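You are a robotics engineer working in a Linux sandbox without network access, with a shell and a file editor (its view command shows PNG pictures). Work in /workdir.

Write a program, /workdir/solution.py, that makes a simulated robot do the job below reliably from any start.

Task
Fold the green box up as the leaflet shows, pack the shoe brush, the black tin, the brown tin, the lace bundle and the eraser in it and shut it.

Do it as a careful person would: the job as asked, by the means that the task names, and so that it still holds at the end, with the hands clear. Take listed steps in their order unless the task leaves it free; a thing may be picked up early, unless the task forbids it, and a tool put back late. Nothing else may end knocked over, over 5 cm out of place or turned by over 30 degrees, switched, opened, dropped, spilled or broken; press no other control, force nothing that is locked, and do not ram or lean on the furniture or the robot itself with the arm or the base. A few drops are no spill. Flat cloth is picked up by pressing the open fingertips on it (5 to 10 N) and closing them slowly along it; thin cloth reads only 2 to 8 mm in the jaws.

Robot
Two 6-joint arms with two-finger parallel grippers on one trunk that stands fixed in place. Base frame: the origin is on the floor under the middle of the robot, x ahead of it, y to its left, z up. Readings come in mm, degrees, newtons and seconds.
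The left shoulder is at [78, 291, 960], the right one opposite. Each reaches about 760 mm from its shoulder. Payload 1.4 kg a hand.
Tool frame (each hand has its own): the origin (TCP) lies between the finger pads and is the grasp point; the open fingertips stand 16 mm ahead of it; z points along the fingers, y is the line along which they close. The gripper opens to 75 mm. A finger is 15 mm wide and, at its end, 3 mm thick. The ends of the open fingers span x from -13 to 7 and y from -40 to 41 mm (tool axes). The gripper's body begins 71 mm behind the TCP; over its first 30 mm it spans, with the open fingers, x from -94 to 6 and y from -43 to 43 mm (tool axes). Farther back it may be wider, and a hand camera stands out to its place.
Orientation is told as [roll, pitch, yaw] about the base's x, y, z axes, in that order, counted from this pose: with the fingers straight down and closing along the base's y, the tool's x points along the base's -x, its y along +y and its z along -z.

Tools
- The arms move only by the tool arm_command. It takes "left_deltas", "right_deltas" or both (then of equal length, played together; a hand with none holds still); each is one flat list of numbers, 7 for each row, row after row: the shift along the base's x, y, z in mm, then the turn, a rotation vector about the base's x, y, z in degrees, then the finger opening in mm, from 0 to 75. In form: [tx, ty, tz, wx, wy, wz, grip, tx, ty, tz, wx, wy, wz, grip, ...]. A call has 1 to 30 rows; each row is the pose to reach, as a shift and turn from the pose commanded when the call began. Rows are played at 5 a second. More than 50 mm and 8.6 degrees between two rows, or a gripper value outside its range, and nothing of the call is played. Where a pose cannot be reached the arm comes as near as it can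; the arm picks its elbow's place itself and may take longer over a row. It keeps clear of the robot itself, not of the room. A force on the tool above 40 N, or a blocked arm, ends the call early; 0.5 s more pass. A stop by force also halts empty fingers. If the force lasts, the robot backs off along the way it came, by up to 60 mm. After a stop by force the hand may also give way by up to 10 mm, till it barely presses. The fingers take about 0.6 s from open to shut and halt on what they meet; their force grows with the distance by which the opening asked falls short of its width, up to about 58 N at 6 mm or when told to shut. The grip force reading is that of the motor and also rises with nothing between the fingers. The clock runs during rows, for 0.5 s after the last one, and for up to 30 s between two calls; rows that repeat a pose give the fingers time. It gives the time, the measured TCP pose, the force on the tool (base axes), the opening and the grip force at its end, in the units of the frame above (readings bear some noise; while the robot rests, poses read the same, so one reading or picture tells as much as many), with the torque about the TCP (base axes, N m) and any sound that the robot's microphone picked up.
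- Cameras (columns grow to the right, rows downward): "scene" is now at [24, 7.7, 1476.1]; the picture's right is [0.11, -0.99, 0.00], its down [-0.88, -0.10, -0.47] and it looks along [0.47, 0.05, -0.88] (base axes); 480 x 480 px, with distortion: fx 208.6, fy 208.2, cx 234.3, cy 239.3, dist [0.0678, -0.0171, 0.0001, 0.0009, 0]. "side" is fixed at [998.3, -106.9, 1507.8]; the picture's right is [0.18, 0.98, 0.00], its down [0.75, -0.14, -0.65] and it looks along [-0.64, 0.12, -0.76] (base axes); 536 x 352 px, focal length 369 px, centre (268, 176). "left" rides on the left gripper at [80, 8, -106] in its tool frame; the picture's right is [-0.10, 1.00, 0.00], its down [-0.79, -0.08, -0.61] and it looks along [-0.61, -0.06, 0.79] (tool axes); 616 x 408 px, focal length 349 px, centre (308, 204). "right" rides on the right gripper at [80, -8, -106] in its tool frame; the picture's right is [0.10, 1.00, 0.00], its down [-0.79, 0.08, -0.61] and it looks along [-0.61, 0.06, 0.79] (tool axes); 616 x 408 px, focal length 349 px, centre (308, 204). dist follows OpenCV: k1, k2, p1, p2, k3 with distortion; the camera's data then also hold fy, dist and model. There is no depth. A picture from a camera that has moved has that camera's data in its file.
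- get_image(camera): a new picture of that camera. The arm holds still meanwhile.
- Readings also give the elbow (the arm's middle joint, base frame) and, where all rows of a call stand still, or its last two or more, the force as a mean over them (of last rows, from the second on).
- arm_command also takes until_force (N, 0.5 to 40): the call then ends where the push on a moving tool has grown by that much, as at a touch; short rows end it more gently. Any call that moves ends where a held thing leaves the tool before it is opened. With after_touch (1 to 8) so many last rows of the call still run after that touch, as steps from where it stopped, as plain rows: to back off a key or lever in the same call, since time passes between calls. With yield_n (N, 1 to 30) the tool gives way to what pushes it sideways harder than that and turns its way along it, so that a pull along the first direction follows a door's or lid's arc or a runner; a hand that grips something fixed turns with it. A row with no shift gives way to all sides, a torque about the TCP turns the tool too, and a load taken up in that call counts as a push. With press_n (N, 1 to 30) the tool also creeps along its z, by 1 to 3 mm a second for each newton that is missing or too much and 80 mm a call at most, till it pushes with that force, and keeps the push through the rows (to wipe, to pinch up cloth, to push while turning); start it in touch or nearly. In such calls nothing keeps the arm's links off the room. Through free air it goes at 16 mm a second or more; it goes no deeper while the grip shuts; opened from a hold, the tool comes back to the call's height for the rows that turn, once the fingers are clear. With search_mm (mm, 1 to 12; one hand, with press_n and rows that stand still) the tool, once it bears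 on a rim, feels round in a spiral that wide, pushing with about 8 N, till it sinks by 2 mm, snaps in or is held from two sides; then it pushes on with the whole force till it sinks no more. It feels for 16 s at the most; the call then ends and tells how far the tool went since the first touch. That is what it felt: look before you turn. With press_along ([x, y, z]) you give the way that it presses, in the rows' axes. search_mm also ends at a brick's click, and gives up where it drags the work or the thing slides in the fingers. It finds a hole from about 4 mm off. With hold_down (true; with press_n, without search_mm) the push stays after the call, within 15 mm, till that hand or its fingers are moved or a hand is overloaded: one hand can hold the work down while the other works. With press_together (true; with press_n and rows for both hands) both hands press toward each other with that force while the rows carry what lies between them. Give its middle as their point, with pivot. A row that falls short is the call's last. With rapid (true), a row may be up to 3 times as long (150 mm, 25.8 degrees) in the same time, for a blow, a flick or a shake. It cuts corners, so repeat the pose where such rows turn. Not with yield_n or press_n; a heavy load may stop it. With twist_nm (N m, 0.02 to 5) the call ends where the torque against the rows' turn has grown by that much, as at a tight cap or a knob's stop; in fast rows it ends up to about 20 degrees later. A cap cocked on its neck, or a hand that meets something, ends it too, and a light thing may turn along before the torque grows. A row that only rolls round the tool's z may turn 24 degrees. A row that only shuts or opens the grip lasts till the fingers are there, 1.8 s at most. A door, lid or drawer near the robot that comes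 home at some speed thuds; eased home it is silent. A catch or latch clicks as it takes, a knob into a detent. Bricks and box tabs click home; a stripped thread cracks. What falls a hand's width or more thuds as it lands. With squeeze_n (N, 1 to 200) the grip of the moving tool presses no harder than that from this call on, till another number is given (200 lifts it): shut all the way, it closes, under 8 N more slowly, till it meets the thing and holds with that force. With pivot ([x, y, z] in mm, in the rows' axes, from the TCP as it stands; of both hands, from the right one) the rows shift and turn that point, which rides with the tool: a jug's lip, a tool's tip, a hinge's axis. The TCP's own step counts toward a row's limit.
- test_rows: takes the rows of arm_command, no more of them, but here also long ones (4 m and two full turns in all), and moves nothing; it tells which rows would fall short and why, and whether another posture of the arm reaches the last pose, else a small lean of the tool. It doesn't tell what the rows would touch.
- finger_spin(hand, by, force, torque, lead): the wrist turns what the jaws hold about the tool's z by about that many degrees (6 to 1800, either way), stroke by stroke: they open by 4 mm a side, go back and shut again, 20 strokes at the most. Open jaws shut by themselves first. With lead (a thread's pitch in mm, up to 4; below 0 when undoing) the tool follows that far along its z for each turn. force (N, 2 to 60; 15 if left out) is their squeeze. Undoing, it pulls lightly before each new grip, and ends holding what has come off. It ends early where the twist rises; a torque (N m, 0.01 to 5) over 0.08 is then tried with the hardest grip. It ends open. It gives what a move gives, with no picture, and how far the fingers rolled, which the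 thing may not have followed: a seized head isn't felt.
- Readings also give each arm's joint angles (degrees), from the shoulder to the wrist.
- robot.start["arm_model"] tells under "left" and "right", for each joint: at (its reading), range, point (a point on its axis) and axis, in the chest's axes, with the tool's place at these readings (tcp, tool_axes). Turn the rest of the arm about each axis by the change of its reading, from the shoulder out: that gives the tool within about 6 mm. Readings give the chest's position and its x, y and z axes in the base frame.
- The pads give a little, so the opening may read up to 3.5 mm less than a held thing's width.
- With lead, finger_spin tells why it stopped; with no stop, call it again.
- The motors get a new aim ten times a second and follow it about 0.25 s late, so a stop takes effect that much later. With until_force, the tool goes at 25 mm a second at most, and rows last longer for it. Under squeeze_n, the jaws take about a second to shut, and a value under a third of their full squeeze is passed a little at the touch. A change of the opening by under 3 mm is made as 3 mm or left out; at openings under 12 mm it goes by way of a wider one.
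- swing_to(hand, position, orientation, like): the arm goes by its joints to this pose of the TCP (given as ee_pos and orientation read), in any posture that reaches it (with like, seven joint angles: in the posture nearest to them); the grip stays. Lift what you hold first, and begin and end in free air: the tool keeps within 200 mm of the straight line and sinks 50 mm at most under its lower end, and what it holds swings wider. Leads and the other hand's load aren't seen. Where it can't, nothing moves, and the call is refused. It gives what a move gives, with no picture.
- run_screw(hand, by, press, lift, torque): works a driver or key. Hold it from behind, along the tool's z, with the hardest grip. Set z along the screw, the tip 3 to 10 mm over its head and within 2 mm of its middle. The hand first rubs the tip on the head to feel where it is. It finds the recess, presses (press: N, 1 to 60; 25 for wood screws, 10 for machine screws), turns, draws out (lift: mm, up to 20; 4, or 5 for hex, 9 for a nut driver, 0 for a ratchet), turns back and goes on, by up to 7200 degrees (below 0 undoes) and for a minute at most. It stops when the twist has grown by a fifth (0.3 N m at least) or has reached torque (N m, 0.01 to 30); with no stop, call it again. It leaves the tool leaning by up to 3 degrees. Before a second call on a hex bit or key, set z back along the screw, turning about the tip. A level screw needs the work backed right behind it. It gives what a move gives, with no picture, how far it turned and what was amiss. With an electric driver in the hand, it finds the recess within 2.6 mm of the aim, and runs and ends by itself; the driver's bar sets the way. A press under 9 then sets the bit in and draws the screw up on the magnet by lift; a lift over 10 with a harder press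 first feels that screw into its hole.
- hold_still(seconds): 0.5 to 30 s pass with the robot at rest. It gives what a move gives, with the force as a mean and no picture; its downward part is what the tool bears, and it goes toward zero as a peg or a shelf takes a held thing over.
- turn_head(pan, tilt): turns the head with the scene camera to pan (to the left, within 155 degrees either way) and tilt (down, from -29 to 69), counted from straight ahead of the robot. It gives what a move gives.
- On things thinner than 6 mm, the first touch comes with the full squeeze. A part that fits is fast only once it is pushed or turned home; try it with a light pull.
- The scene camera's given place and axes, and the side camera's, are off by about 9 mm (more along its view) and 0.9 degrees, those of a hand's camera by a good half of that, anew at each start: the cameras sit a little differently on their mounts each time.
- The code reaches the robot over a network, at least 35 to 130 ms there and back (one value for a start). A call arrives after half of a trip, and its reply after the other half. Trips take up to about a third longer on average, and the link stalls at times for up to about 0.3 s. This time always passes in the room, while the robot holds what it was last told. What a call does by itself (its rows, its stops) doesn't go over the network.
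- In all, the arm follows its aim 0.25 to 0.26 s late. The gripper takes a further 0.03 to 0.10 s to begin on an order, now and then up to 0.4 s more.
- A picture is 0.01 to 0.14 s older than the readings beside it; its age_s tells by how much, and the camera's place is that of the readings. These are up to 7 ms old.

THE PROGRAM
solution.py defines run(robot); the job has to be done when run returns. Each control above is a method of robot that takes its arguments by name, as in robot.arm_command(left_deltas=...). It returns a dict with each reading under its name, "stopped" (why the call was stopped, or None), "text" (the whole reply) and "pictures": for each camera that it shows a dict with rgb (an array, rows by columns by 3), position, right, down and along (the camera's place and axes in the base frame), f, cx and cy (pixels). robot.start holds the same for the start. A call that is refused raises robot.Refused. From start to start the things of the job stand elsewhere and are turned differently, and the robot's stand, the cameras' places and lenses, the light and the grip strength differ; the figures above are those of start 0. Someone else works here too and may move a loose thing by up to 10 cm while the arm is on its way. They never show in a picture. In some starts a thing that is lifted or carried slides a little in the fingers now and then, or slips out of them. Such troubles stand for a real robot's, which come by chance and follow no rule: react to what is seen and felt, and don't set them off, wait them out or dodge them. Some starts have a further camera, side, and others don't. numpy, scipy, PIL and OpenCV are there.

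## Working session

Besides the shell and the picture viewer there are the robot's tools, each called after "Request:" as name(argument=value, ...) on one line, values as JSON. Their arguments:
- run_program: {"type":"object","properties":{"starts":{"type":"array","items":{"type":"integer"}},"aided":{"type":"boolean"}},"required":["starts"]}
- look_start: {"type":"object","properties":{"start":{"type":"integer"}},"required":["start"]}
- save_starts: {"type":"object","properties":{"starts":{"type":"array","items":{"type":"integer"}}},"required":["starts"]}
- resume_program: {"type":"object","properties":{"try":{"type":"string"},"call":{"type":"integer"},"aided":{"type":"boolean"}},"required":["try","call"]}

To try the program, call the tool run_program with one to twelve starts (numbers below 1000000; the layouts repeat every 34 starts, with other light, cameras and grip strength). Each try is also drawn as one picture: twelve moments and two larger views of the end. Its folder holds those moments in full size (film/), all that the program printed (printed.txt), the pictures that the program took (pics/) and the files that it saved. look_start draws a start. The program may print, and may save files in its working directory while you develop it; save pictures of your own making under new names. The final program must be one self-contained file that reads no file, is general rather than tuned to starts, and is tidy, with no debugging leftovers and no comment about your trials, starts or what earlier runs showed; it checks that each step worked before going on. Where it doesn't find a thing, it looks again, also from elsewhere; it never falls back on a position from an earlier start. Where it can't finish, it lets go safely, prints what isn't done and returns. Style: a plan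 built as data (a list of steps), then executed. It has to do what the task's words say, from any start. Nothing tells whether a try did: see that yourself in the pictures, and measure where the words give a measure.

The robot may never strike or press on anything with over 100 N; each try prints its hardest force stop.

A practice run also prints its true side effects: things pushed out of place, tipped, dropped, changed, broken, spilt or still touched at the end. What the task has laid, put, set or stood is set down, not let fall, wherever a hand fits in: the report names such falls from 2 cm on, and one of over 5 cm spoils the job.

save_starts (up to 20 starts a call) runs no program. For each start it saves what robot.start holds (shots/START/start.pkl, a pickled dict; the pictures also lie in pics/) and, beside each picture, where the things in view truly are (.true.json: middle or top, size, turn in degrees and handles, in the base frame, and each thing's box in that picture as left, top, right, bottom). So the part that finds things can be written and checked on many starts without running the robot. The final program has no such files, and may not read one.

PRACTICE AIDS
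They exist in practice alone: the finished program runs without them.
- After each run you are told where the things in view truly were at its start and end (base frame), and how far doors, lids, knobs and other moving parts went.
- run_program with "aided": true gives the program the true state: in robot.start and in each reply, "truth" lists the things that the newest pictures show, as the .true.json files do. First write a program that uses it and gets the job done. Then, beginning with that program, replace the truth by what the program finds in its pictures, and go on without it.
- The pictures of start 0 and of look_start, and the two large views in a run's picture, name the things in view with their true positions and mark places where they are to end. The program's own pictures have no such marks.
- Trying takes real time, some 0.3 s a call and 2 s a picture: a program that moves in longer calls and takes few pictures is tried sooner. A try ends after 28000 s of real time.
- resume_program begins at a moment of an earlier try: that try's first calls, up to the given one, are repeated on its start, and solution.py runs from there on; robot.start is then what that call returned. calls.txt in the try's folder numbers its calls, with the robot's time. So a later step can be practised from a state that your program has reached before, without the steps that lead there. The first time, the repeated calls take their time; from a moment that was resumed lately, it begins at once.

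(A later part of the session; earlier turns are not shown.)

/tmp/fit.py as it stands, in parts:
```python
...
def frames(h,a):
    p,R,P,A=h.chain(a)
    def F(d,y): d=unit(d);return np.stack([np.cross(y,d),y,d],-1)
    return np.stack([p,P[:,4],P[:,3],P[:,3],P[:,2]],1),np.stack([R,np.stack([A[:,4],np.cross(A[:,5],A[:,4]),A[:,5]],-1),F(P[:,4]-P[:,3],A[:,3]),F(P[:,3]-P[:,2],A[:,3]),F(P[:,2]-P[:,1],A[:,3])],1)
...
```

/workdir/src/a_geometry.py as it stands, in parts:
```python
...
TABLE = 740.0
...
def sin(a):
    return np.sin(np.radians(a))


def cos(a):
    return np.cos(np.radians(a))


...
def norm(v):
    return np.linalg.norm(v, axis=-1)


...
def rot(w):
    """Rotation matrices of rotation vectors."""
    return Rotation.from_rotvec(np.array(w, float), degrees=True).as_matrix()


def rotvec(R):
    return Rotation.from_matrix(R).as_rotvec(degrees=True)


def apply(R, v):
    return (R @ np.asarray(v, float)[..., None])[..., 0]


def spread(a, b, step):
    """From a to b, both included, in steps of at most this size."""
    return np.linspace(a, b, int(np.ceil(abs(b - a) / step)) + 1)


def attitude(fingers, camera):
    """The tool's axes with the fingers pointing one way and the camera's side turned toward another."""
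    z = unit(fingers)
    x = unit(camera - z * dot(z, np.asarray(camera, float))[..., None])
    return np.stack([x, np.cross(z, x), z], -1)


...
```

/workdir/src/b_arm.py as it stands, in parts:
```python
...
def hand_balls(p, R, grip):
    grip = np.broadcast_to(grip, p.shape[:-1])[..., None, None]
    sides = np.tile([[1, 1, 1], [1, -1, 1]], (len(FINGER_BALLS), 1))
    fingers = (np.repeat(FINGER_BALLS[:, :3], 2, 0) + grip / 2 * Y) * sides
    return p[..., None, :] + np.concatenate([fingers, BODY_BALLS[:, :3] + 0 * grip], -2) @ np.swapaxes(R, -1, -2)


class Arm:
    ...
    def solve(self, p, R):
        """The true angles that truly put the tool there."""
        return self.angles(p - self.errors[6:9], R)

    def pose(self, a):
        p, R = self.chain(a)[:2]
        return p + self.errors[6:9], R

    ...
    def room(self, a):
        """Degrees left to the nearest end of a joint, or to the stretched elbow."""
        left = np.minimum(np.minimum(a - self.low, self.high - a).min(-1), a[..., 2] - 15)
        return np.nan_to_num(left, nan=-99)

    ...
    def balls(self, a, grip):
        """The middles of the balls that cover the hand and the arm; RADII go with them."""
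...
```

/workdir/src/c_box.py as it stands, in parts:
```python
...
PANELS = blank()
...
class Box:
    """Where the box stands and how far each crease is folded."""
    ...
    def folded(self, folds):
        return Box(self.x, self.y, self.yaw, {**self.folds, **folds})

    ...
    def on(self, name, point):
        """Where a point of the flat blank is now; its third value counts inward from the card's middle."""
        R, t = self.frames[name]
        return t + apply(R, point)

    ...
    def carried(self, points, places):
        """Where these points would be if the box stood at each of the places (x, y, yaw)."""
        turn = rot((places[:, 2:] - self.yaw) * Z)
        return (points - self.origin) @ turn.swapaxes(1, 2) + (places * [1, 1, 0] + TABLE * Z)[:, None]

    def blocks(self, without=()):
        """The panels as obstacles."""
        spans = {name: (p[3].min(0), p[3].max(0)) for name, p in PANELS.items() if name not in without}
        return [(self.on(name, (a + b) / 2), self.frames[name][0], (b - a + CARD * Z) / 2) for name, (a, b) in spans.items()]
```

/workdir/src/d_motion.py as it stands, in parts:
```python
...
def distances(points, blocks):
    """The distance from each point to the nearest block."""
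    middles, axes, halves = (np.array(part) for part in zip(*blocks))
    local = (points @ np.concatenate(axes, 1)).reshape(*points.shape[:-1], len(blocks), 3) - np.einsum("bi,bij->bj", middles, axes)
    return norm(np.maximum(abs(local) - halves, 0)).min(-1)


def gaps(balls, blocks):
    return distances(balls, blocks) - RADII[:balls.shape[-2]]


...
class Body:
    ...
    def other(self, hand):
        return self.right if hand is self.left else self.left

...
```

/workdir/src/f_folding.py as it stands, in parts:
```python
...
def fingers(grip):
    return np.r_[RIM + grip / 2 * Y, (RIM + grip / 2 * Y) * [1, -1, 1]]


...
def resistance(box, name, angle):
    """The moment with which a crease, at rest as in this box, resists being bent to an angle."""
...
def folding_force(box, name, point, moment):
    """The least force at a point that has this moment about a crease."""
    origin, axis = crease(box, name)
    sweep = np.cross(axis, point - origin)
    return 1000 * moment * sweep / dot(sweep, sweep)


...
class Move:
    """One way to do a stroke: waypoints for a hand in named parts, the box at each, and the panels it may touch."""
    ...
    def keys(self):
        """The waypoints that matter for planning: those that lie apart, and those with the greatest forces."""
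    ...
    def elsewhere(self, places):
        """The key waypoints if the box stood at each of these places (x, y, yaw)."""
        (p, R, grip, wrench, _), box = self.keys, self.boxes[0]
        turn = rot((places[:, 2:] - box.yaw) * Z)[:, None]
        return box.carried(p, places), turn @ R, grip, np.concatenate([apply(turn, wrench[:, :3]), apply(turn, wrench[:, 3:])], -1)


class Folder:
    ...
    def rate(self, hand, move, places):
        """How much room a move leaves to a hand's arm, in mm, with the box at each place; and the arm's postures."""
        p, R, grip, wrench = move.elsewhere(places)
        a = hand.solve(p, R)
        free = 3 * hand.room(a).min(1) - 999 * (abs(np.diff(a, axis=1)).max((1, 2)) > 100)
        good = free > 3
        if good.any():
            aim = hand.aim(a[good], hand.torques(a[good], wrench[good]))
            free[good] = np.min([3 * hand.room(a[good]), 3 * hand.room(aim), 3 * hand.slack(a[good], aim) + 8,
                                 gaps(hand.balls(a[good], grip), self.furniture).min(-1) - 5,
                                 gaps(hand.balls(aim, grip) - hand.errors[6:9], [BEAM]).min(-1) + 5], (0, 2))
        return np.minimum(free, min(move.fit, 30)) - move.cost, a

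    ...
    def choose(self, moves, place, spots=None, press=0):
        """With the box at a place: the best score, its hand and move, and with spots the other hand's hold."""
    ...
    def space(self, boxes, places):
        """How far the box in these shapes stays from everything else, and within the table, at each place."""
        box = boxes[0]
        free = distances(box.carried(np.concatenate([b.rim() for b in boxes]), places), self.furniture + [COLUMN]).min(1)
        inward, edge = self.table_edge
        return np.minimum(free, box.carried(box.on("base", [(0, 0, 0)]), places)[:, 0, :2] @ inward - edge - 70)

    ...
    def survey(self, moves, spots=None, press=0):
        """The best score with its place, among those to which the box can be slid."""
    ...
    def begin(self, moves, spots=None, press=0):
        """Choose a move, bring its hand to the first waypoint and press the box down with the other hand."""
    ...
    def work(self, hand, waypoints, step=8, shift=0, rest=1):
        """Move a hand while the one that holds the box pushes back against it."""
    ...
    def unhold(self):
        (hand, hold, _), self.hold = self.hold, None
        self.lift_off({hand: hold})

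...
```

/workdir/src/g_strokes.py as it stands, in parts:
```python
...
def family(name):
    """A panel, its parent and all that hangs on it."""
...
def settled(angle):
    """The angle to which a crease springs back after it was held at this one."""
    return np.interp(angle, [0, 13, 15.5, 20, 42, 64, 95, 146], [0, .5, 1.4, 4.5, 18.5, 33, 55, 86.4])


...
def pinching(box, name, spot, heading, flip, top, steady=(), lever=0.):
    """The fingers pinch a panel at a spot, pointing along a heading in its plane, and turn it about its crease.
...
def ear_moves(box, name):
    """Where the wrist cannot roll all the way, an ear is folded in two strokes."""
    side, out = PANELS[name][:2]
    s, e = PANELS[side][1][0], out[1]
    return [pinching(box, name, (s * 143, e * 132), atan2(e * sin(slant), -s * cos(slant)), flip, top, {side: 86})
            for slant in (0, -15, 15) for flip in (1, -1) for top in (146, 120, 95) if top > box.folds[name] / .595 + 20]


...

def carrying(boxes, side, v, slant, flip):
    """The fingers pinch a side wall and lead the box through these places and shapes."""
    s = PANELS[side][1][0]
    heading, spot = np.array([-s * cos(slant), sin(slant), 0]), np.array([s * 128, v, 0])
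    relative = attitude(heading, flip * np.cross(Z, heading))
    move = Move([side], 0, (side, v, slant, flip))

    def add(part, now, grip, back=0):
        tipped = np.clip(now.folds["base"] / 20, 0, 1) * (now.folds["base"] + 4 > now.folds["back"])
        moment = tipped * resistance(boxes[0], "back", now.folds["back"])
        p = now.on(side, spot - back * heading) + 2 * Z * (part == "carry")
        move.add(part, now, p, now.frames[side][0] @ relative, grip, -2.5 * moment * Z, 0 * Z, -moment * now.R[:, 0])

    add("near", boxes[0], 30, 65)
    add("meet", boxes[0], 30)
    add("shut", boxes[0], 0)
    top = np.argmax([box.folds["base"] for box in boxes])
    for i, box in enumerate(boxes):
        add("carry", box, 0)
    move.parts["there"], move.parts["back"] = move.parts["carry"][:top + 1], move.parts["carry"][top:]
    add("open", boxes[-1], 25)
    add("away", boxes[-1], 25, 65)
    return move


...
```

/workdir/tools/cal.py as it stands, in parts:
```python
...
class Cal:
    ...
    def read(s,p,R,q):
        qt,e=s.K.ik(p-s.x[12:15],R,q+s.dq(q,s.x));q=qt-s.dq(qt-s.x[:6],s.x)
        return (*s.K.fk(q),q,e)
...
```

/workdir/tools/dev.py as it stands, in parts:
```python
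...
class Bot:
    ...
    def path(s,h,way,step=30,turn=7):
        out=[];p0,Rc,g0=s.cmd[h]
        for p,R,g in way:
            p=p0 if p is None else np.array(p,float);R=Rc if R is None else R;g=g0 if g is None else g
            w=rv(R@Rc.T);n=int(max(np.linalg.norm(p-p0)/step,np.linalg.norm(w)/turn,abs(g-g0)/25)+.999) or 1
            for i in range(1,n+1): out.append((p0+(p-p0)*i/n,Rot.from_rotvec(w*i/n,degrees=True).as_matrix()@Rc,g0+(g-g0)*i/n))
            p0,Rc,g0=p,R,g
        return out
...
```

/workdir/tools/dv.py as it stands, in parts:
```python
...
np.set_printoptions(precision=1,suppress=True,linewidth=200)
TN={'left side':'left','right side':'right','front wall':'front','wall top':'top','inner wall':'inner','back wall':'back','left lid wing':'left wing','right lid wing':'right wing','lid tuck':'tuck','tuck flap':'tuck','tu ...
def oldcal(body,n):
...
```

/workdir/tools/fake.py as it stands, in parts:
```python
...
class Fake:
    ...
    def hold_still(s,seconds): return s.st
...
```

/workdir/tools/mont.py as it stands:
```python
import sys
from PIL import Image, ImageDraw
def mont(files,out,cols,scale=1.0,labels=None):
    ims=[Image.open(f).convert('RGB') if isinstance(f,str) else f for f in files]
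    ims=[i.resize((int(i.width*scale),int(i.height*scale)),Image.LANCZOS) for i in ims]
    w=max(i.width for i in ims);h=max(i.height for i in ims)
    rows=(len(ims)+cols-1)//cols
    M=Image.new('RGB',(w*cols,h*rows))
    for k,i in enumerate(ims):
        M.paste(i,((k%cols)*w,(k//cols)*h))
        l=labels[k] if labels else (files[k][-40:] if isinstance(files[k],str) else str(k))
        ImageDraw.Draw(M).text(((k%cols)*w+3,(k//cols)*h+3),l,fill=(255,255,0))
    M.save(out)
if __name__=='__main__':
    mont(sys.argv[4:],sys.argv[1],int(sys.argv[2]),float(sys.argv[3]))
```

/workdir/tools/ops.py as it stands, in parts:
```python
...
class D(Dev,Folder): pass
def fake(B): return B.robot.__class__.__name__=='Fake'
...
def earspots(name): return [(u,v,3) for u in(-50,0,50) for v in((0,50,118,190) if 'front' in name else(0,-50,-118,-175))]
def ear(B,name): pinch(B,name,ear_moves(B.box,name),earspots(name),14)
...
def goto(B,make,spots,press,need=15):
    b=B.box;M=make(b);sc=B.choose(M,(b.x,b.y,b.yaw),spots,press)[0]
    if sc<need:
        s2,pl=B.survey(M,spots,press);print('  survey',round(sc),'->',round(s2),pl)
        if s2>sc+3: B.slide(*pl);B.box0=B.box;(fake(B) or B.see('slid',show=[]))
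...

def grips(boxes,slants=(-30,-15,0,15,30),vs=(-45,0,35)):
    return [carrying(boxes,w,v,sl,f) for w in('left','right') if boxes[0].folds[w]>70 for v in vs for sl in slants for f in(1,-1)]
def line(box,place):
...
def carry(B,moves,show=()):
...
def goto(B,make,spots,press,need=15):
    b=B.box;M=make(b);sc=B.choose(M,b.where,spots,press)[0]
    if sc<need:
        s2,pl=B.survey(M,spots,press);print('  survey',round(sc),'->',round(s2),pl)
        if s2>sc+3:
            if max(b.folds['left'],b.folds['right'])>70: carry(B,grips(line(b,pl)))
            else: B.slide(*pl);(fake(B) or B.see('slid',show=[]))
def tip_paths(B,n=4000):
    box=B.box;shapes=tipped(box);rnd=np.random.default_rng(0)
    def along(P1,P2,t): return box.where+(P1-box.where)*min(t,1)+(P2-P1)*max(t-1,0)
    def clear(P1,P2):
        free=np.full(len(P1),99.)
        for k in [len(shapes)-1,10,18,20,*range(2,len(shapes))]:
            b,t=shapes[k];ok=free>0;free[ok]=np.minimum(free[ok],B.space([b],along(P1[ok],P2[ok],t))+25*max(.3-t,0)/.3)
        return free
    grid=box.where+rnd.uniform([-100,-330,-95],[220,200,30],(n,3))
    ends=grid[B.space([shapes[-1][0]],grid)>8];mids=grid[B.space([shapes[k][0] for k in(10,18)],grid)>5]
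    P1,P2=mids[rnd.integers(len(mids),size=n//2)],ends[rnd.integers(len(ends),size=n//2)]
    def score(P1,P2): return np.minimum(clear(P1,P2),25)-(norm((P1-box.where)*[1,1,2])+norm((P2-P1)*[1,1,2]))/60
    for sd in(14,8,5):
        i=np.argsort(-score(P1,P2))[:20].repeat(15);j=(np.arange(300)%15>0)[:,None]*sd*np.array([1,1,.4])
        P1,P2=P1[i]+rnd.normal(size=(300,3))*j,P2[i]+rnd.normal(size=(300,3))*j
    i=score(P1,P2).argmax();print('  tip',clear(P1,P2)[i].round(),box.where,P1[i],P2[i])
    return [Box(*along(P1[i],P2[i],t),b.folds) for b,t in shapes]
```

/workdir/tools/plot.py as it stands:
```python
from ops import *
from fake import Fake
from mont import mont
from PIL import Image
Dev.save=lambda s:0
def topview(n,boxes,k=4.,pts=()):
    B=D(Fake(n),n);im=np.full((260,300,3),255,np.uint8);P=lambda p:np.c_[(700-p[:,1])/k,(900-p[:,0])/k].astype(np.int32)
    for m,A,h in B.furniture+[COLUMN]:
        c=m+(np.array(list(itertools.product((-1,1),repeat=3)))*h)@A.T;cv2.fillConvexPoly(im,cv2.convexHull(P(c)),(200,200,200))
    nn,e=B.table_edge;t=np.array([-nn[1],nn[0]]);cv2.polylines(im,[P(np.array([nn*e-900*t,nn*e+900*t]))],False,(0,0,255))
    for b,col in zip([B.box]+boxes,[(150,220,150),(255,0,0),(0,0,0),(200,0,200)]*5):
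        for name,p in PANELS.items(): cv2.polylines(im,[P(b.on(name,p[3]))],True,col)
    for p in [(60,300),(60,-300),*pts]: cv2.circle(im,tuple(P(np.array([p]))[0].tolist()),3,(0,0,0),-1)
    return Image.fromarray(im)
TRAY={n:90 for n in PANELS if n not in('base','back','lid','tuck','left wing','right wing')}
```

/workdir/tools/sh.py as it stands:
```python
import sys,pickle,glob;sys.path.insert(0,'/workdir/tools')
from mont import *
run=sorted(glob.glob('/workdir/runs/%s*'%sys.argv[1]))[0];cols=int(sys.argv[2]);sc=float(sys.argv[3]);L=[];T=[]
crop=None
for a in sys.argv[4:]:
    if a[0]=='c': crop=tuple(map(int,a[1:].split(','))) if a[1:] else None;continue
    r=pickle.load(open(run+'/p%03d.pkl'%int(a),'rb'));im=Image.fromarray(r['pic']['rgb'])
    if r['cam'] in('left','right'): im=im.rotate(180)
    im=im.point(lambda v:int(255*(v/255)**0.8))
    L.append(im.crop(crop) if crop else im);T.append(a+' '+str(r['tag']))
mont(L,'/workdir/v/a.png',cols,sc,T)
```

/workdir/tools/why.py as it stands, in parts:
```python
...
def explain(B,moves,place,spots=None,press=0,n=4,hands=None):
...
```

```bash
cd /workdir; cat > /tmp/a.py <<'EOF'
import sys,time,warnings;sys.path.insert(0,'/workdir/tools');warnings.simplefilter('ignore')
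from plot import *
TOP=float(sys.argv[1])
def tipped(box):
    rest=settled(min(TOP-7,90))-3
    up=[(box.folded({"base":a,"back":min(a,90),"lid":max(a-90,0)}),(a/TOP)**1.3) for a in np.linspace(0,TOP,6)]
    return up+[(box.folded({"base":a,"back":max(a,rest)}),1+max(1-a/rest,0)) for a in np.linspace(rest,0,6)]
def grip(shapes,side,along,slant,flip,depth):
    out,dist=PANELS[side][1:3];t=np.cross(Z,out);heading=-out*cos(slant)+t*sin(slant);spot=out*(dist+53-depth)+t*along+3.5*Z*(side=='front')
    rel=attitude(heading,flip*np.cross(Z,heading))
    R=np.array([b.frames[side][0]@rel for b,_ in shapes]);p=np.array([b.on(side,spot) for b,_ in shapes])-R[:,:,2]*16
    fit=99
    for k in(0,5,6,11):
        b=shapes[k][0];sk=[side]+(['top','inner','left front ear','right front ear'] if side=='front' else [])
        fit=min(fit,gaps(hand_balls(p[k],R[k],0.),b.blocks()+[TABLETOP])[FINGERS:].min()+5,3*distances(p[k]+fingers(25)[::3]@R[k].T,b.blocks(sk)).min())
    return (side,along,slant,flip),fit,p,R
def study(n,pl):
    B=D(Fake(n),n);B.box=box=Box(*pl,TRAY);shapes=tipped(box);T=np.array([t for _,t in shapes]);rnd=np.random.default_rng(0)
    G=[grip(shapes,s,a,sl,f,32) for s in('left','right','front') for a in(-60,-35,0,35,60) for sl in(-45,-30,-15,0,15,30,45) for f in(1,-1)]
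    G=[(g,h) for g in G if g[1]>8 for h in B.hands if h.room(h.solve(g[2][0],g[3][0]))>3]
    def places(P): return box.where+(P[:,:1]-box.where)*np.minimum(T,1)[:,None]+(P[:,1:]-P[:,:1])*np.maximum(T-1,0)[:,None]
    def clear(P):
        Q=places(P);free=np.full(len(P),25.)
        for k in (11,5,7,8,9,10,4,3,2):
            ok=free>0;free[ok]=np.minimum(free[ok],B.space([shapes[k][0]],Q[ok,k]))
        return free
    def rate(P,g,h):
        Q=places(P);turn=rot((Q[...,2:].reshape(-1,1)-box.yaw)*Z).reshape(*Q.shape,3);p=apply(turn,g[2]-box.origin)+Q*[1,1,0]+TABLE*Z
        a=h.solve(p,turn@g[3]);f=3*h.room(a).min(1)-5;ok=f>0
        if ok.any(): f[ok]=np.minimum(f[ok],gaps(h.balls(a[ok],0.),B.furniture).min((1,2))-5)
        return np.minimum(f,g[1])
    grid=box.where+rnd.uniform([-150,-330,-115],[220,200,30],(4000,3))
    ends=grid[B.space([shapes[-1][0]],grid)>5];mids=grid[B.space([shapes[k][0] for k in(5,7)],grid)>3]
    if not len(ends) or not len(mids): print(n,'none');return
    P=np.stack([mids[rnd.integers(len(mids),size=3000)],ends[rnd.integers(len(ends),size=3000)]],1);c=clear(P);i=np.argsort(-c)[:200];P=P[i];c=c[i]
    S=np.array([np.minimum(rate(P,g,h),c) for g,h in G]);out=[]
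    for j in np.argsort(-S.max(1))[:5]:
        g,h=G[j];p=P[S[j].argmax()]
        for sd in(20,14,10,6,4):
            Pn=p+rnd.normal(size=(60,2,3))*sd*np.array([1,1,.4])*(np.arange(60)>0)[:,None,None];s=np.minimum(rate(Pn,g,h),clear(Pn));p=Pn[s.argmax()]
        out.append((round(s.max()),h.name[0],g[0],p.round().ravel()))
    print(n,pl,len(G),*sorted(out,key=lambda o:-o[0])[:2])
for n,pl in ((12,(444,36,64)),(12,(380,60,45)),(0,(364,34,2)),(20,(438,106,68)),(7,(428,88,49)),(5,(390,80,48)),(8,(350,130,40)),(33,(437,125,72)),(30,(435,99,62)),(27,(420,200,50))): study(n,pl)
EOF
time python3 /tmp/a.py 100;python3 /tmp/a.py 80
```

```text
12 (444, 36, 64) 12 (25, 'r', ('front', 35, 30, 1), array([579.,  62.,  68., 458.,  44.,  47.])) (25, 'r', ('front', 60, 30, 1), array([574.,  36.,  69., 345.,  -4.,  -5.]))
12 (380, 60, 45) 69 (25, 'r', ('left', 0, -45, -1), array([ 478., -147.,   33.,  447.,   88.,   33.])) (25, 'r', ('left', 0, -30, -1), array([532., -47.,  50., 397.,  78.,  16.]))
0 (364, 34, 2) 58 (25, 'r', ('left', 0, -45, -1), array([504., -96.,  43., 380., 133.,   7.])) (18, 'r', ('left', -35, -45, -1), array([ 504., -103.,   39.,  367.,  135.,   -3.]))
20 (438, 106, 68) 44 (11, 'r', ('front', 0, 30, 1), array([594.,  48.,  66., 428.,  99.,  39.])) (8, 'r', ('front', 35, 45, 1), array([582.,  26.,  65., 437., 107.,  44.]))
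7 (428, 88, 49) 53 (9, 'r', ('left', 0, -30, -1), array([539.,  -7.,  60., 385.,  75.,  19.])) (9, 'r', ('left', 35, -30, -1), array([542.,   4.,  60., 382.,  70.,  19.]))
5 (390, 80, 48) 66 (0, 'r', ('front', 35, 45, 1), array([521.,  29.,  53., 338.,  84., -42.])) (0, 'r', ('left', 35, -45, -1), array([454.,  46.,  54., 338., 119., -55.]))
8 (350, 130, 40) 62 (2, 'r', ('front', 35, 45, 1), array([522.,  28.,  46., 320., 151.,   2.])) (0, 'r', ('front', -35, 45, 1), array([491.,  93.,  54., 281., 150., -13.]))
33 (437, 125, 72) 43 (8, 'r', ('front', 35, 45, 1), array([564., -39.,  52., 333.,  72.,  -5.])) (7, 'r', ('front', 0, 45, 1), array([589.,  46.,  64., 436., 126.,  48.]))
30 (435, 99, 62) 48 (10, 'r', ('front', 35, 30, 1), array([566.,  21.,  64., 433., 106.,  37.])) (8, 'r', ('front', 35, 45, 1), array([557., -10.,  55., 434., 101.,  40.]))
27 (420, 200, 50) 51 (25, 'r', ('front', -35, 45, 1), array([598., 133.,  55., 436., 306.,  31.])) (25, 'r', ('front', 0, 45, 1), array([577., 132.,  58., 415., 278.,  26.]))
12 (444, 36, 64) 30 (25, 'r', ('front', 60, 30, 1), array([463., -36.,  42., 325.,   7., -22.])) (25, 'r', ('front', 35, 30, 1), array([502., -96.,  35., 469.,  86.,  44.]))
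12 (380, 60, 45) 95 (25, 'r', ('left', 0, -45, -1), array([502., -49.,  38., 362.,  31.,   3.])) (25, 'r', ('left', -35, -30, -1), array([502., -49.,  38., 362.,  31.,   3.]))
0 (364, 34, 2) 77 (25, 'r', ('left', 0, -45, -1), array([489., -50.,  32., 360., 148.,   5.])) (25, 'l', ('front', -35, 0, 1), array([489., -50.,  32., 360., 148.,   5.]))
20 (438, 106, 68) 64 (24, 'l', ('right', 35, 15, -1), array([376., -84.,  12., 304.,  61.,  -9.])) (24, 'l', ('front', 60, 15, 1), array([384., -93.,  15., 304.,  59., -10.]))
7 (428, 88, 49) 76 (11, 'l', ('right', 35, 15, -1), array([ 300., -111.,    3.,  304.,   52.,  -18.])) (10, 'l', ('front', 60, 15, 1), array([319., -65.,  13., 302.,  37., -21.]))
5 (390, 80, 48) 92 (10, 'l', ('right', 35, 15, -1), array([296., -84.,  -2., 290.,  76.,  -9.])) (10, 'l', ('right', 0, 0, -1), array([300., -81.,  -2., 288.,  72.,  -8.]))
8 (350, 130, 40) 89 (20, 'l', ('right', 35, 15, -1), array([289.,  27.,  -3., 303., 140., -10.])) (18, 'l', ('right', 0, 15, -1), array([301.,  25.,   0., 303., 139., -14.]))
33 (437, 125, 72) 62 (25, 'l', ('front', -35, -15, 1), array([393., -68.,  17., 312.,  69., -12.])) (25, 'l', ('front', 35, 0, 1), array([407., -78.,  16., 303.,  76.,  -9.]))
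30 (435, 99, 62) 71 (19, 'l', ('right', 35, 15, -1), array([349., -99.,  11., 306.,  65., -17.])) (18, 'l', ('front', 0, -15, 1), array([ 365., -118.,   10.,  301.,   77.,  -13.]))
27 (420, 200, 50) 76 (25, 'l', ('front', -35, 15, 1), array([404.,  91.,  14., 361., 254.,   4.])) (25, 'l', ('front', 0, -15, 1), array([492., 102.,  34., 338., 296.,   0.]))
real	0m23.103s
user	0m18.116s
sys	0m5.111s
```

```bash
cd /workdir; python3 - <<'EOF'
def sub(f,a,b,n=1):
    s=open(f).read();assert a in s,(f,a);open(f,'w').write(s.replace(a,b) if n==0 else s.replace(a,b,n))
f='src/f_folding.py'
sub(f,'''        """The key waypoints if the box stood at each of these places (x, y, yaw)."""
        (p, R, grip, wrench, _), box = self.keys, self.boxes[0]
        turn = rot((places[:, 2:] - box.yaw) * Z)[:, None]
        return box.carried(p, places), turn @ R, grip, np.concatenate([apply(turn, wrench[:, :3]), apply(turn, wrench[:, 3:])], -1)
''','''        """The key waypoints if the box stood at each of these places (x, y, yaw), or at one for each waypoint."""
        (p, R, grip, wrench, _), box = self.keys, self.boxes[0]
        places = places.reshape(len(places), -1, 3)
        turn = yawed(places[..., 2] - box.yaw)
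        return (apply(turn, p - box.origin) + places * [1, 1, 0] + TABLE * Z, turn @ R, grip,
                np.concatenate([apply(turn, wrench[:, :3]), apply(turn, wrench[:, 3:])], -1))
''')
sub(f,'''        if good.any():
            aim = hand.aim(a[good]''','''        if good.any():
            aim = hand.aim(a[good]''')
sub(f,'''[BEAM]).min(-1) + 5], (0, 2))
        return np.minimum(free, min(move.fit, 30)) - move.cost, a''','''[BEAM]).min(-1) + 5], (0, 2))
        return np.minimum(free, min(move.fit, 30) if free.max() > 0 else 0) - move.cost, a''')
sub('src/a_geometry.py','def rotvec(R):','''def yawed(a):
    """Rotation matrices about the vertical."""
    c, s, o = cos(a), sin(a), np.zeros_like(a)
    return np.stack([c, -s, o, s, c, o, o, o, o + 1], -1).reshape(*np.shape(a), 3, 3)


def rotvec(R):''')
sub('src/c_box.py',"turn = rot((places[:, 2:] - self.yaw) * Z)","turn = yawed(places[:, 2] - self.yaw)")
s=open('src/g_strokes.py').read()
s=s[:s.index('def carrying(')]+'''def carrying(boxes, wall, along, slant, flip):
    """The fingers pinch a wall from above and lead the box through these places and shapes."""
    out, distance = PANELS[wall][1:3]
    heading = -out * cos(slant) + np.cross(Z, out) * sin(slant)
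    spot = out * (distance + 21) + np.cross(Z, out) * along + 3.5 * Z * (wall == "front")
    relative = attitude(heading, flip * np.cross(Z, heading))
    touches = family(wall) + ["left front ear", "right front ear"] if wall == "front" else [wall]
    move = Move(touches, 0, (wall, along, slant, flip))

    def add(part, now, grip, back=0):
        tipped = np.clip(now.folds["base"] / 20, 0, 1) * (now.folds["base"] + 1 > now.folds["back"])
        moment = tipped * resistance(boxes[0], "back", now.folds["back"])
        p = now.on(wall, spot - back * heading) + 2 * Z * (part == "carry")
        move.add(part, now, p, now.frames[wall][0] @ relative, grip, -2.5 * moment * Z, TIP, -moment * now.R[:, 0])

    add("near", boxes[0], 30, 55)
    add("meet", boxes[0], 30)
    add("shut", boxes[0], 0)
    for box in boxes:
        add("carry", box, 0)
    top = np.argmax([box.folds["base"] for box in boxes])
    move.parts["there"], move.parts["back"] = move.parts["carry"][:top + 1], move.parts["carry"][top:]
    add("open", boxes[-1], 30)
    add("away", boxes[-1], 30, 55)
    return move


def tipped(box, top):
    """The shapes in which the tray is tipped onto its back wall and set down again."""
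    rest = settled(.87 * top) - 3
    return ([box.folded({"base": a, "back": a}) for a in spread(0, top, 10)] +
            [box.folded({"base": a, "back": max(a, rest)}) for a in np.r_[spread(top, rest, 15)[1:], spread(rest, 0, 8)[1:]]])
'''
open('src/g_strokes.py','w').write(s)
s=open('tools/ops.py').read()
s=s[:s.index('def tip_paths')]
s=s.replace('''def grips(boxes,slants=(-30,-15,0,15,30),vs=(-45,0,35)):
    return [carrying(boxes,w,v,sl,f) for w in('left','right') if boxes[0].folds[w]>70 for v in vs for sl in slants for f in(1,-1)]''',
'''def grips(boxes,slants=(-30,-15,0,15,30),vs=(-40,0,40)):
    return [carrying(boxes,w,v,sl,f) for w in('left','right','front') if boxes[0].folds[w]>75 for v in vs for sl in slants for f in(1,-1)]''')
s+='''def tip_plan(B,top=80):
    box=B.box;shapes=tipped(box,top);rnd=np.random.default_rng(0);rest=shapes[-1].folds['back']
    def progress(bs): return np.array([(b.folds['base']/top)**1.3 if b.folds['base']==b.folds['back'] and shapes.index(b)<=top//10 else 1+max(1-b.folds['base']/rest,0) for b in bs])[:,None]
    def places(P,bs):
        T=progress(bs);return box.where+(P[:,:1]-box.where)*np.minimum(T,1)+(P[:,1:]-P[:,:1])*np.maximum(T-1,0)
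    def clear(P):
        Q=places(P,shapes);free=25-(norm((P[:,0]-box.where)*[1,1,2])+norm((P[:,1]-P[:,0])*[1,1,2]))/100
        for k in range(len(shapes)-1,2,-1):
            ok=free>0;free[ok]=np.minimum(free[ok],B.space([shapes[k]],Q[ok,k]))
        return free
    grid=box.where+rnd.uniform([-150,-330,-115],[220,200,30],(4000,3))
    ends=grid[B.space(shapes[-1:],grid)>5];mids=grid[B.space([shapes[top//10],shapes[-4]],grid)>3]
    P=np.stack([rnd.choice(mids,2000),rnd.choice(ends,2000)],1);c=clear(P);i=np.argsort(-c)[:150];P=P[i];c=c[i]
    G=[(m,h) for m in grips(shapes,range(-45,46,15),(-60,-35,0,35,60)) for h in B.hands if h.room(h.solve(*m.ways[1][:2]))>2]
    def rate(P,m,h): return B.rate(h,m,places(P,m.keys[4]))[0]
    S=np.array([np.minimum(rate(P,m,h),c) for m,h in G]);out=[]
    for j in np.argsort(-S.max(1))[:5]:
        m,h=G[j];p=P[S[j].argmax()]
        for sd in(20,14,10,6,4):
            Pn=p+rnd.normal(size=(50,2,3))*sd*np.array([1,1,.4])*(np.arange(50)>0)[:,None,None];s=np.minimum(rate(Pn,m,h),clear(Pn));p=Pn[s.argmax()]
        out.append((s.max(),m,p))
    s,m,p=max(out,key=lambda o:o[0]);print('  tip',round(s),m.note,p.ravel())
    return carrying([Box(*w,b.folds) for w,b in zip(places(p[None],shapes)[0],shapes)],*m.note)
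'''
open('tools/ops.py','w').write(s)
EOF
cat > /tmp/a.py <<'EOF'
import sys,time,warnings;sys.path.insert(0,'/workdir/tools');warnings.simplefilter('ignore')
from plot import *
for n,pl in ((12,(444,36,64)),(20,(438,106,68)),(5,(390,80,48))):
    B=D(Fake(n),n);B.box=Box(*pl,TRAY);t=time.time();m=tip_plan(B);print(time.time()-t);explain(B,[m],pl)
B=D(Fake(12),12);B.box=Box(346,108,47,{**TRAY,'left back ear':0});nm='left back ear'
goto(B,lambda b:ear_moves(b,nm),earspots(nm),14)
EOF
cd /tmp; time python3 /tmp/a.py; tail -3 /workdir/runs/058_start12/calls.txt
```

```text
  tip 24 ('front', 35, 30, 1) [495.5  33.4  46.3 483.9  37.7  36.5]
3.5018293857574463
r ('front', 35, 30, 1) 4 furn=4 fit=29 J5 
l ('front', 35, 30, 1) -297 room=-297 raim=-297 fit=29 J2 
  tip 21 ('front', 60, 15, 1) [370.4 -68.8  10.8 311.5  47.3  -5. ]
3.1633753776550293
l ('front', 60, 15, 1) 27 room=28 raim=27 furn=27 J4 
r ('front', 60, 15, 1) -297 room=-297 raim=-297 J2 
  tip 8 ('right', -35, 0, -1) [318.9 -82.2   5.2 287.4  69.4 -10.5]
2.7310049533843994
l ('right', -35, 0, -1) 18 furn=25 fit=18 J4 
r ('right', -35, 0, -1) -297 room=-297 raim=-297 fit=18 J2 
  survey 0 -> 16 [451.  33.  67.]
   plan 30.0 right ('left', 40, 15, 1) None
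shut r at [-104.4  -38.5   32.9] err [-2.9 -2.6 -5. ] rot [-0.4  0.6  0.1] push [-0.2  0.5  2.4] g 0.0 #1 shut 339.0 81.0 39.0 (0, 741.0) 
 r at [ -16.6 -187.6   38.2] err [-0.6 -0.5 -1.8] rot [0.4 0.5 0.1] push [ 0.1 -0.1  0.5] g 0.0 #2 back 339.0 81.0 39.0 (0, 741.0) 
#3 end 339.0 81.0 39.0 (0, 741.0) 
276 564.1 s get_image
277 568.1 s arm_command
278 568.2 s get_image
real	0m15.245s
user	0m12.863s
sys	0m2.523s
```

```bash
cd /workdir; cat > solution.py <<'EOF'
import sys;sys.path.insert(0,'/workdir/tools')
from ops import *
def run(robot):
    B=D(robot,12);h=B.right
    p,R=h.pose(h.target);B.move({h:[(p-75*R[:,2],R,20,np.zeros(6))]},step=12)
    nm='left back ear'
    goto(B,lambda b:ear_moves(b,nm),earspots(nm),14)
    ear(B,nm)
    carry(B,[tip_plan(B)],show=['back','lid','tuck'])
    B.see('end',full=('scene',))
EOF
sed -i "s/^def earspots(name): .*/def earspots(name): return [(u,v,3) for u in(-50,0,50) for v in((0,50,118,190) if 'front' in name else(0,-50))]/" tools/ops.py
python3 -c "import ast;ast.parse(open('/workdir/solution.py').read())"
```

```text
(no output)
```

Request:
resume_program(try="058_start12", call=278, aided=true)

```text
start 12: the program ran to its end; ended at 673 s after 48 calls; force stops 0; side effects: none; picture: runs/059_start12/film.png
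truly, at the start (base frame, mm): green box middle [339.0, 81.0, 741.0], turned 39.0 degrees; shoe brush middle [586.0, -159.0, 760.0], turned -49.0 degrees; green box inside top [338.0, 82.0, 743.0], turned 39.0 degrees; black tin middle [628.0, -63.0, 759.0], turned -49.0 degrees; brown tin middle [687.0, -131.0, 759.0], turned -49.0 degrees; lace bundle middle [484.0, -194.0, 758.0], turned -49.0 degrees; eraser middle [548.0, -268.0, 759.0], turned -49.0 degrees; green box left side middle [239.0, 0.0, 741.0], turned to 0.0 degrees (shut 90.0, open 0.0); green box back wall middle [264.0, 173.0, 741.0], turned to -0.0 degrees (shut 90.0, open 0.0); green box left back ear middle [165.0, 92.0, 741.0], turned to 0.0 degrees (shut 90.0, open 0.0); green box left front ear middle [313.0, -91.0, 741.0], turned to -0.0 degrees (shut 90.0, open 0.0); green box front wall middle [413.0, -11.0, 741.0], turned to -0.0 degrees (shut 90.0, open 0.0); green box right side middle [438.0, 161.0, 741.0], turned to 0.0 degrees (shut 90.0, open 0.0); green box right back ear middle [364.0, 253.0, 741.0], turned to 0.0 degrees (shut 90.0, open 0.0); green box lid middle [193.0, 261.0, 741.0], turned to 0.0 degrees (shut 90.0, open 0.0); green box wall top middle [432.0, -34.0, 741.0], turned to -0.0 degrees (shut 90.0, open 0.0)
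truly, at the end (base frame, mm): green box middle [487.0, 41.0, 741.0], turned 41.0 degrees; shoe brush middle [586.0, -159.0, 760.0], turned -49.0 degrees; green box inside top [486.0, 42.0, 743.0], turned 41.0 degrees; black tin middle [628.0, -63.0, 759.0], turned -49.0 degrees; brown tin middle [687.0, -131.0, 759.0], turned -49.0 degrees; lace bundle middle [484.0, -194.0, 758.0], turned -49.0 degrees; eraser middle [548.0, -268.0, 759.0], turned -49.0 degrees; green box wall top middle [545.0, -26.0, 795.0], turned to 83.3 degrees (shut 90.0, open 0.0); green box left front ear middle [490.0, -73.0, 769.0], turned to 89.6 degrees (shut 90.0, open 0.0); green box inner wall middle [542.0, -23.0, 769.0], turned to 95.9 degrees (shut 90.0, open 0.0); green box front wall middle [547.0, -28.0, 768.0], turned to 89.5 degrees (shut 90.0, open 0.0); green box left side middle [410.0, -26.0, 768.0], turned to 89.0 degrees (shut 90.0, open 0.0); green box right front ear middle [599.0, 22.0, 768.0], turned to 89.6 degrees (shut 90.0, open 0.0); goods board middle [582.0, -162.0, 744.0], turned -49.0 degrees; green box lid flap middle [282.0, 276.0, 856.0], turned to 0.4 degrees (shut 90.0, open 0.0); green box right side middle [563.0, 108.0, 768.0], turned to 89.9 degrees (shut 90.0, open 0.0)
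truly, parts that move: green box left side turns from 90 (shut) to 0 (open) degrees: 0 at the start, 0 to 89.2 on the way, 89 at the end; green box back wall turns from 90 (shut) to 0 (open) degrees: -0 at the start, -0.7 to 75.1 on the way, 75.1 at the end; green box left back ear turns from 90 (shut) to 0 (open) degrees: 0 at the start, -1.1 to 146.9 on the way, 86.2 at the end; green box left front ear turns from 90 (shut) to 0 (open) degrees: -0 at the start, -0 to 90 on the way, 89.6 at the end; green box front wall turns from 90 (shut) to 0 (open) degrees: -0 at the start, -0 to 90.4 on the way, 89.5 at the end; green box right side turns from 90 (shut) to 0 (open) degrees: 0 at the start, 0 to 90 on the way, 89.9 at the end; green box right back ear turns from 90 (shut) to 0 (open) degrees: 0 at the start, 0 to 86 on the way, 85.9 at the end; green box lid turns from 90 (shut) to 0 (open) degrees: 0 at the start, 0 to 0 on the way, 0 at the end
resumed 0.6
  survey 0 -> 16 [451.  33.  62.]
   plan 30.0 left ('right', -40, -30, -1) None
shut l at [107.6 -35.1  28.8] err [ 5.6 -3.1 -7.5] rot [-2.8 -1.1  0.7] push [-2.2  6.9  9.9] g 2.0 #1 shut 350.0 111.0 48.0 (0, 742.0) 
 l at [ 120.2 -132.7   28.6] err [ 3.9  0.9 -9.7] rot [-1.8 -1.5 -0.3] push [-2.2  4.8  6.2] g 2.0 #2 back 448.0 39.0 61.0 (1, 742.0) 
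#3 end 448.0 39.0 62.0 (0, 742.0) 
   plan 17.4 right (array([-143.,  132.]), array([1. , 0.3]), -1, 146) (array([0., 0., 3.]), np.int64(413))
shut r at [-100.9  132.6   39.3] err [ 1.9  0.7 -3.7] rot [ 0.1 -0.6  0. ] push [-1.  -0.1  2.5] g 2.0 #4 shut 448.0 38.0 62.0 (0, 741.0) left=89.0 lbe=-1.1
half r at [-70.7 112.9  40.2] err [-2.3 -2.  -5.2] rot [-0.5  1.1  0. ] push [-0.2  0.5  2.2] g 2.3 #5 half 446.0 37.0 63.0 (0, 741.0) left=88.6 lbe=53.1
top r at [-78.8  50.9  39.2] err [-2.6 -1.1 -5.4] rot [-0.9  0.7 -0. ] push [-0.4  0.9  2.5] g 2.0 #6 top 446.0 36.0 63.0 (0, 741.0) left=88.6 lbe=146.9
#7 end 446.0 35.0 63.0 (0, 741.0) left=88.8 lbe=87.1
  tip 24 ('front', 0, 30, 1) [490.4  26.2  43.3 484.9  42.3  40.8]
   plan 8.3 right ('front', 0, 30, 1) None
shut r at [ -6.3 -89.8  35.8] err [ 1.7 -1.5 -0.6] rot [-0.1 -0.3 -0.1] push [-0.5  0.2  0.6] g 8.7 #8 shut 449.0 34.0 63.0 (0, 742.0) 
 r at [ -8.6 -50.7 121.7] err [ 0.9  4.1 -1.9] rot [ 1.2 -0.3  1.1] push [-0.8 -1.8 -0.1] g 8.7 #9 tip 442.0 42.0 59.0 (27, 791.0) 
 r at [ 16.7  22.4 186.9] err [1.9 2.2 2.5] rot [-0.3 -0.   0.3] push [-1.5 -0.5 -0.8] g 8.7 #10 tip 437.0 74.0 47.0 (69, 831.0) back=64.2
 r at [ -1.7  23.6 189.7] err [-1.3  0.3  3.1] rot [-0.3  0.  -0.4] push [-0.  -0.4 -0.5] g 8.7 #11 tip 435.0 83.0 43.0 (79, 835.0) back=74.9
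 r at [  -6.2 -139.4   96.8] err [-2.  -1.5 -2. ] rot [-0.   0.5 -0.3] push [0.1 0.3 0.4] g 8.7 #12 back 483.0 36.0 42.0 (20, 774.0) 
 r at [ -3.7 -88.   37.7] err [ 0.5 -3.3 -0.7] rot [-0.5 -0.2 -0.1] push [-0.4  0.5  0.5] g 8.7 #13 back 487.0 41.0 41.0 (0, 743.0) 
#14 end 487.0 41.0 41.0 (0, 741.0) 
#15 end 487.0 41.0 41.0 (0, 741.0) front=89.5 inner=95.9 left=89.0 lfe=89.6 right=89.9 rfe=89.6 top=83.3
```

```bash
cd /workdir; sed -i "s/'lid tuck':'tuck',/'lid flap':'tuck',/" tools/dv.py; python3 tools/sh.py 059 2 1.3 c100,0,536,330 11 15; grep -ho '"name": "green box[^"]*"' shots/*/pics/*.true.json | sort | uniq -c; tail -2 runs/059_start12/calls.txt
```

```text
    136 "name": "green box back wall"
    136 "name": "green box front wall"
    100 "name": "green box inner wall"
    136 "name": "green box inside"
     92 "name": "green box left back ear"
    120 "name": "green box left front ear"
     24 "name": "green box left lid wing"
    128 "name": "green box left side"
     32 "name": "green box lid"
     56 "name": "green box right back ear"
     84 "name": "green box right front ear"
    128 "name": "green box right side"
    124 "name": "green box wall top"
    136 "name": "green box"
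325 672.8 s get_image
326 672.9 s get_image
```

View /workdir/v/a.png

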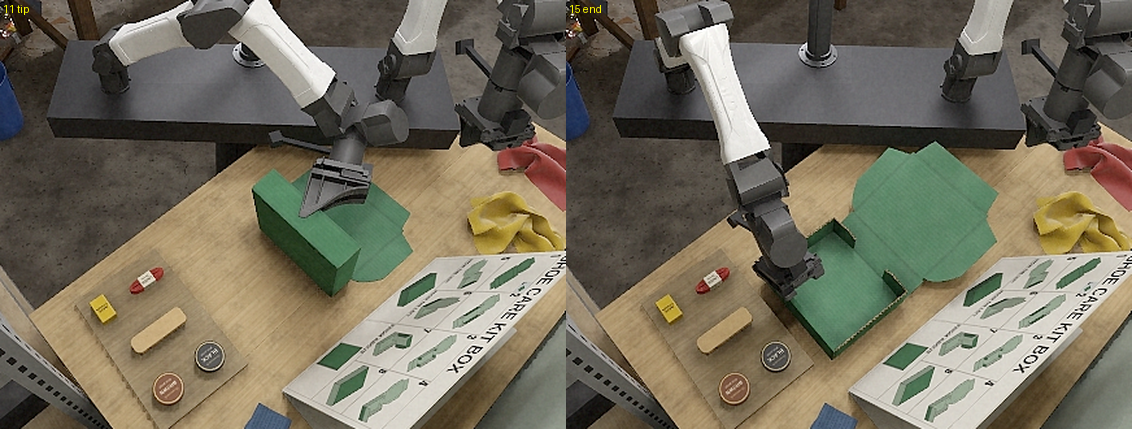

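```bash
cd /workdir; cat >> src/g_strokes.py <<'EOF'


def swinging(box, leaf, spot, flip, slant, lean, end):
    """The pad of an open finger pushes the lid up and over by its far edge, and lets it spring back."""
    R = box.R @ rot(lean * X) @ attitude(-Z * cos(slant) + X * sin(slant), flip * X)
    side, spot, backward = np.sign(dot(R[:, 1], box.R[:, 1])), np.array([*spot, -CARD / 2]), box.R[:, 1]
    move = Move(family("back"), abs(slant) / 10 + (60 - end) / 4, (leaf, spot[:2], flip, slant, lean, end))

    def push(part, back, lid, load=0., shift=0):
        now = box.folded(dict(back=back, lid=lid))
        p, tip = now.on(leaf, spot), np.array([0, side * 37.5, -4])
        if back + lid > 90 + lean:
            p, tip = now.on(leaf, spot - 20 * Y), tip + 20 * Z
        move.add(part, now, p + shift, R, 75, folding_force(now, "lid", p, load * .3), tip)

    back, lid = box.folds["back"], box.folds["lid"]
    push("near", back, lid, shift=12 * backward + 45 * Z)
    push("push", back, lid, shift=12 * backward)
    for t in np.linspace(0, 1, 9):
        push("push", back + (90 - back) * t, lid + 13 * t, .8 * t ** .5)
    for angle in spread(lid + 13, end, 8)[1:]:
        push("push", 90, angle, 1)
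    for t in np.linspace(0, 1, 9)[1:]:
        push("ease", 90 - 45 * t, end + (settled(end) - 3 - end) * t, .8 * (1 - t))
    push("away", 45, settled(end) - 3, shift=20 * backward)
    push("away", 45, settled(end) - 3, shift=20 * backward + 45 * Z)
    return move


def wing_moves(box, name):
    s = PANELS[name][1][0]
    return [pinching(box, name, (s * 127, 285), -90 - s * slant, flip, top)
            for slant in (0, 15, 30) for flip in (1, -1) for top in (146, 125, 95) if top > box.folds[name] / .595 + 20]
EOF
cat >> tools/ops.py <<'EOF'
def swing_moves(b): return [swinging(b,leaf,sp,f,sl,ln,e) for leaf,sp in (('tuck',(-60,362)),('tuck',(0,362)),('tuck',(60,362))) for f in(1,-1) for sl in(-20,0,20) for ln in(-20,0) for e in(60,40)]
TRAYSPOTS=[(u,v,3) for u in(-45,0,45) for v in(-35,10)]+[(u,v,54.5) for u in(-101.5,101.5) for v in(-40,20)]
def swing(B):
    h,m=B.begin(swing_moves(B.box),TRAYSPOTS,14);W=m.parts['push'];sh=['back','lid','tuck']
    for w in(W[:6],W[6:10],W[10:]): B.work(h,w,12);B.say(h,'',0*Z);B.see('',B.other(h).name,show=sh)
    B.robot.hold_still(seconds=8);B.work(h,m.parts['ease'],15);B.work(h,m.parts['away'],15);B.unhold();B.see('end',show=sh,full=('scene',h.name))
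    if fake(B): B.box=m.boxes[-1]
EOF
cat > /tmp/a.py <<'EOF'
import sys,time,warnings;sys.path.insert(0,'/workdir/tools');warnings.simplefilter('ignore')
from plot import *
for n,pl in ((12,(487,41,41)),(20,(311,47,-5)),(5,(287,69,-10))):
    B=D(Fake(n),n)
    for tag,f,make,sp in (('swing',{'back':28},swing_moves,TRAYSPOTS),('lw',{'back':45,'lid':28},lambda b:wing_moves(b,'left wing'),TRAYSPOTS),('rw',{'back':45,'lid':28},lambda b:wing_moves(b,'right wing'),TRAYSPOTS)):
        B.box=Box(*pl,{**TRAY,**f});M=make(B.box);t=time.time();sc,h,m,hold=B.choose(M,pl,sp,14);print(n,tag,round(sc),h and h.name,m and m.note,hold,round(time.time()-t))
        if sc<15: explain(B,M,pl,sp,14,n=2);print('  survey',B.survey(M,sp,14),round(time.time()-t))
EOF
cd /tmp; time python3 /tmp/a.py
```

```text
12 swing 2 left ('tuck', array([ 60., 362.]), -1, 20, -20, 40) (array([-45., -35.,   3.]), np.int64(331)) 1
l ('tuck', array([  0., 362.]), -1, 20, -20, 40) 33  J3 holds 52 [-101.5  -40. ] room 6 twist 60 apart [15, 33, 31]
l ('tuck', array([-60., 362.]), -1, 0, -20, 40) 22 beam=27 J4 holds 52 [-101.5  -40. ] room 6 twist 69 apart [12, 40, 38]
  survey (np.float64(4.2701914542154125), array([472.,  56.,  36.])) 14
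12 lw 18 left (array([-127.,  285.]), array([ 0., -1.]), 1, 95) (array([-45.,  10.,   3.]), np.int64(200)) 0
12 rw 18 left (array([127., 285.]), array([ 0., -1.]), -1, 95) (array([-45.,  10.,   3.]), np.int64(163)) 0
20 swing 3 left ('tuck', array([-60., 362.]), -1, 20, -20, 60) (array([101.5, -40. ,  54.5]), np.int64(354)) 1
l ('tuck', array([-60., 362.]), -1, 20, -20, 60) 35  J4 holds 5 [101.5 -40. ] room 5 twist 53 apart [46, 37, 38]
l ('tuck', array([  0., 362.]), -1, 20, 0, 60) 34  J4 holds 5 [101.5 -40. ] room 5 twist 61 apart [-22, -26, -25]
  survey (np.float64(4.89537885355429), array([326.,  32.,  -5.])) 10
20 lw 0 None None None 0
l (array([-127.,  285.]), array([ 0., -1.]), -1, 95) -11 beam=27 fit=0 J4 
l (array([-127.,  285.]), array([ 0.3, -1. ]), -1, 95) -11 raim=30 beam=28 fit=0 J6 
  survey (np.float64(20.67226852113465), array([461., 107.,  40.])) 2
20 rw 3 left (array([127., 285.]), array([ 0., -1.]), -1, 125) (array([  0., -35.,   3.]), np.int64(225)) 1
l (array([127., 285.]), array([ 0., -1.]), -1, 125) 3 room=9 raim=8 fit=10 J4 holds 1027 [-45. -35.] room 29 twist 48 apart [44, 58, 58]
l (array([127., 285.]), array([ 0., -1.]), -1, 95) -3 room=9 raim=8 J4 holds 1047 [  0. -35.] room 29 twist 48 apart [29, 45, 45]
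  survey (np.float64(20.56697765933893), array([431.,  62.,  55.])) 3
5 swing 4 left ('tuck', array([-60., 362.]), -1, 20, 0, 60) (array([101.5, -40. ,  54.5]), np.int64(344)) 1
l ('tuck', array([-60., 362.]), -1, 20, 0, 40) 22 beam=29 J4 holds 77 [101.5 -40. ] room 6 twist 53 apart [35, 31, 32]
l ('tuck', array([-60., 362.]), -1, 20, 0, 60) 22 beam=24 J4 holds 12 [101.5 -40. ] room 6 twist 55 apart [26, 15, 15]Traceback (most recent call last):
  File "/tmp/a.py", line 7, in <module>
    if sc<15: explain(B,M,pl,sp,14,n=2);print('  survey',B.survey(M,sp,14),round(time.time()-t))
                                                         ~~~~~~~~^^^^^^^^^
  File "/workdir/src/f_folding.py", line 207, in survey
    bounds = np.min([np.max([self.rate(hand, move, places)[0] for move in moves for hand in self.hands], 0), 2 * room], 0) - effort
                             ~~~~~~~~~^^^^^^^^^^^^^^^^^^^^
  File "/workdir/src/f_folding.py", line 120, in rate
    p, R, grip, wrench = move.elsewhere(places)
                         ~~~~~~~~~~~~~~^^^^^^^^
  File "/workdir/src/f_folding.py", line 107, in elsewhere
    places = places.reshape(len(places), -1, 3)
ValueError: cannot reshape array of size 0 into shape (0,newaxis,3)

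real	0m36.726s
user	0m28.697s
sys	0m7.157s
```

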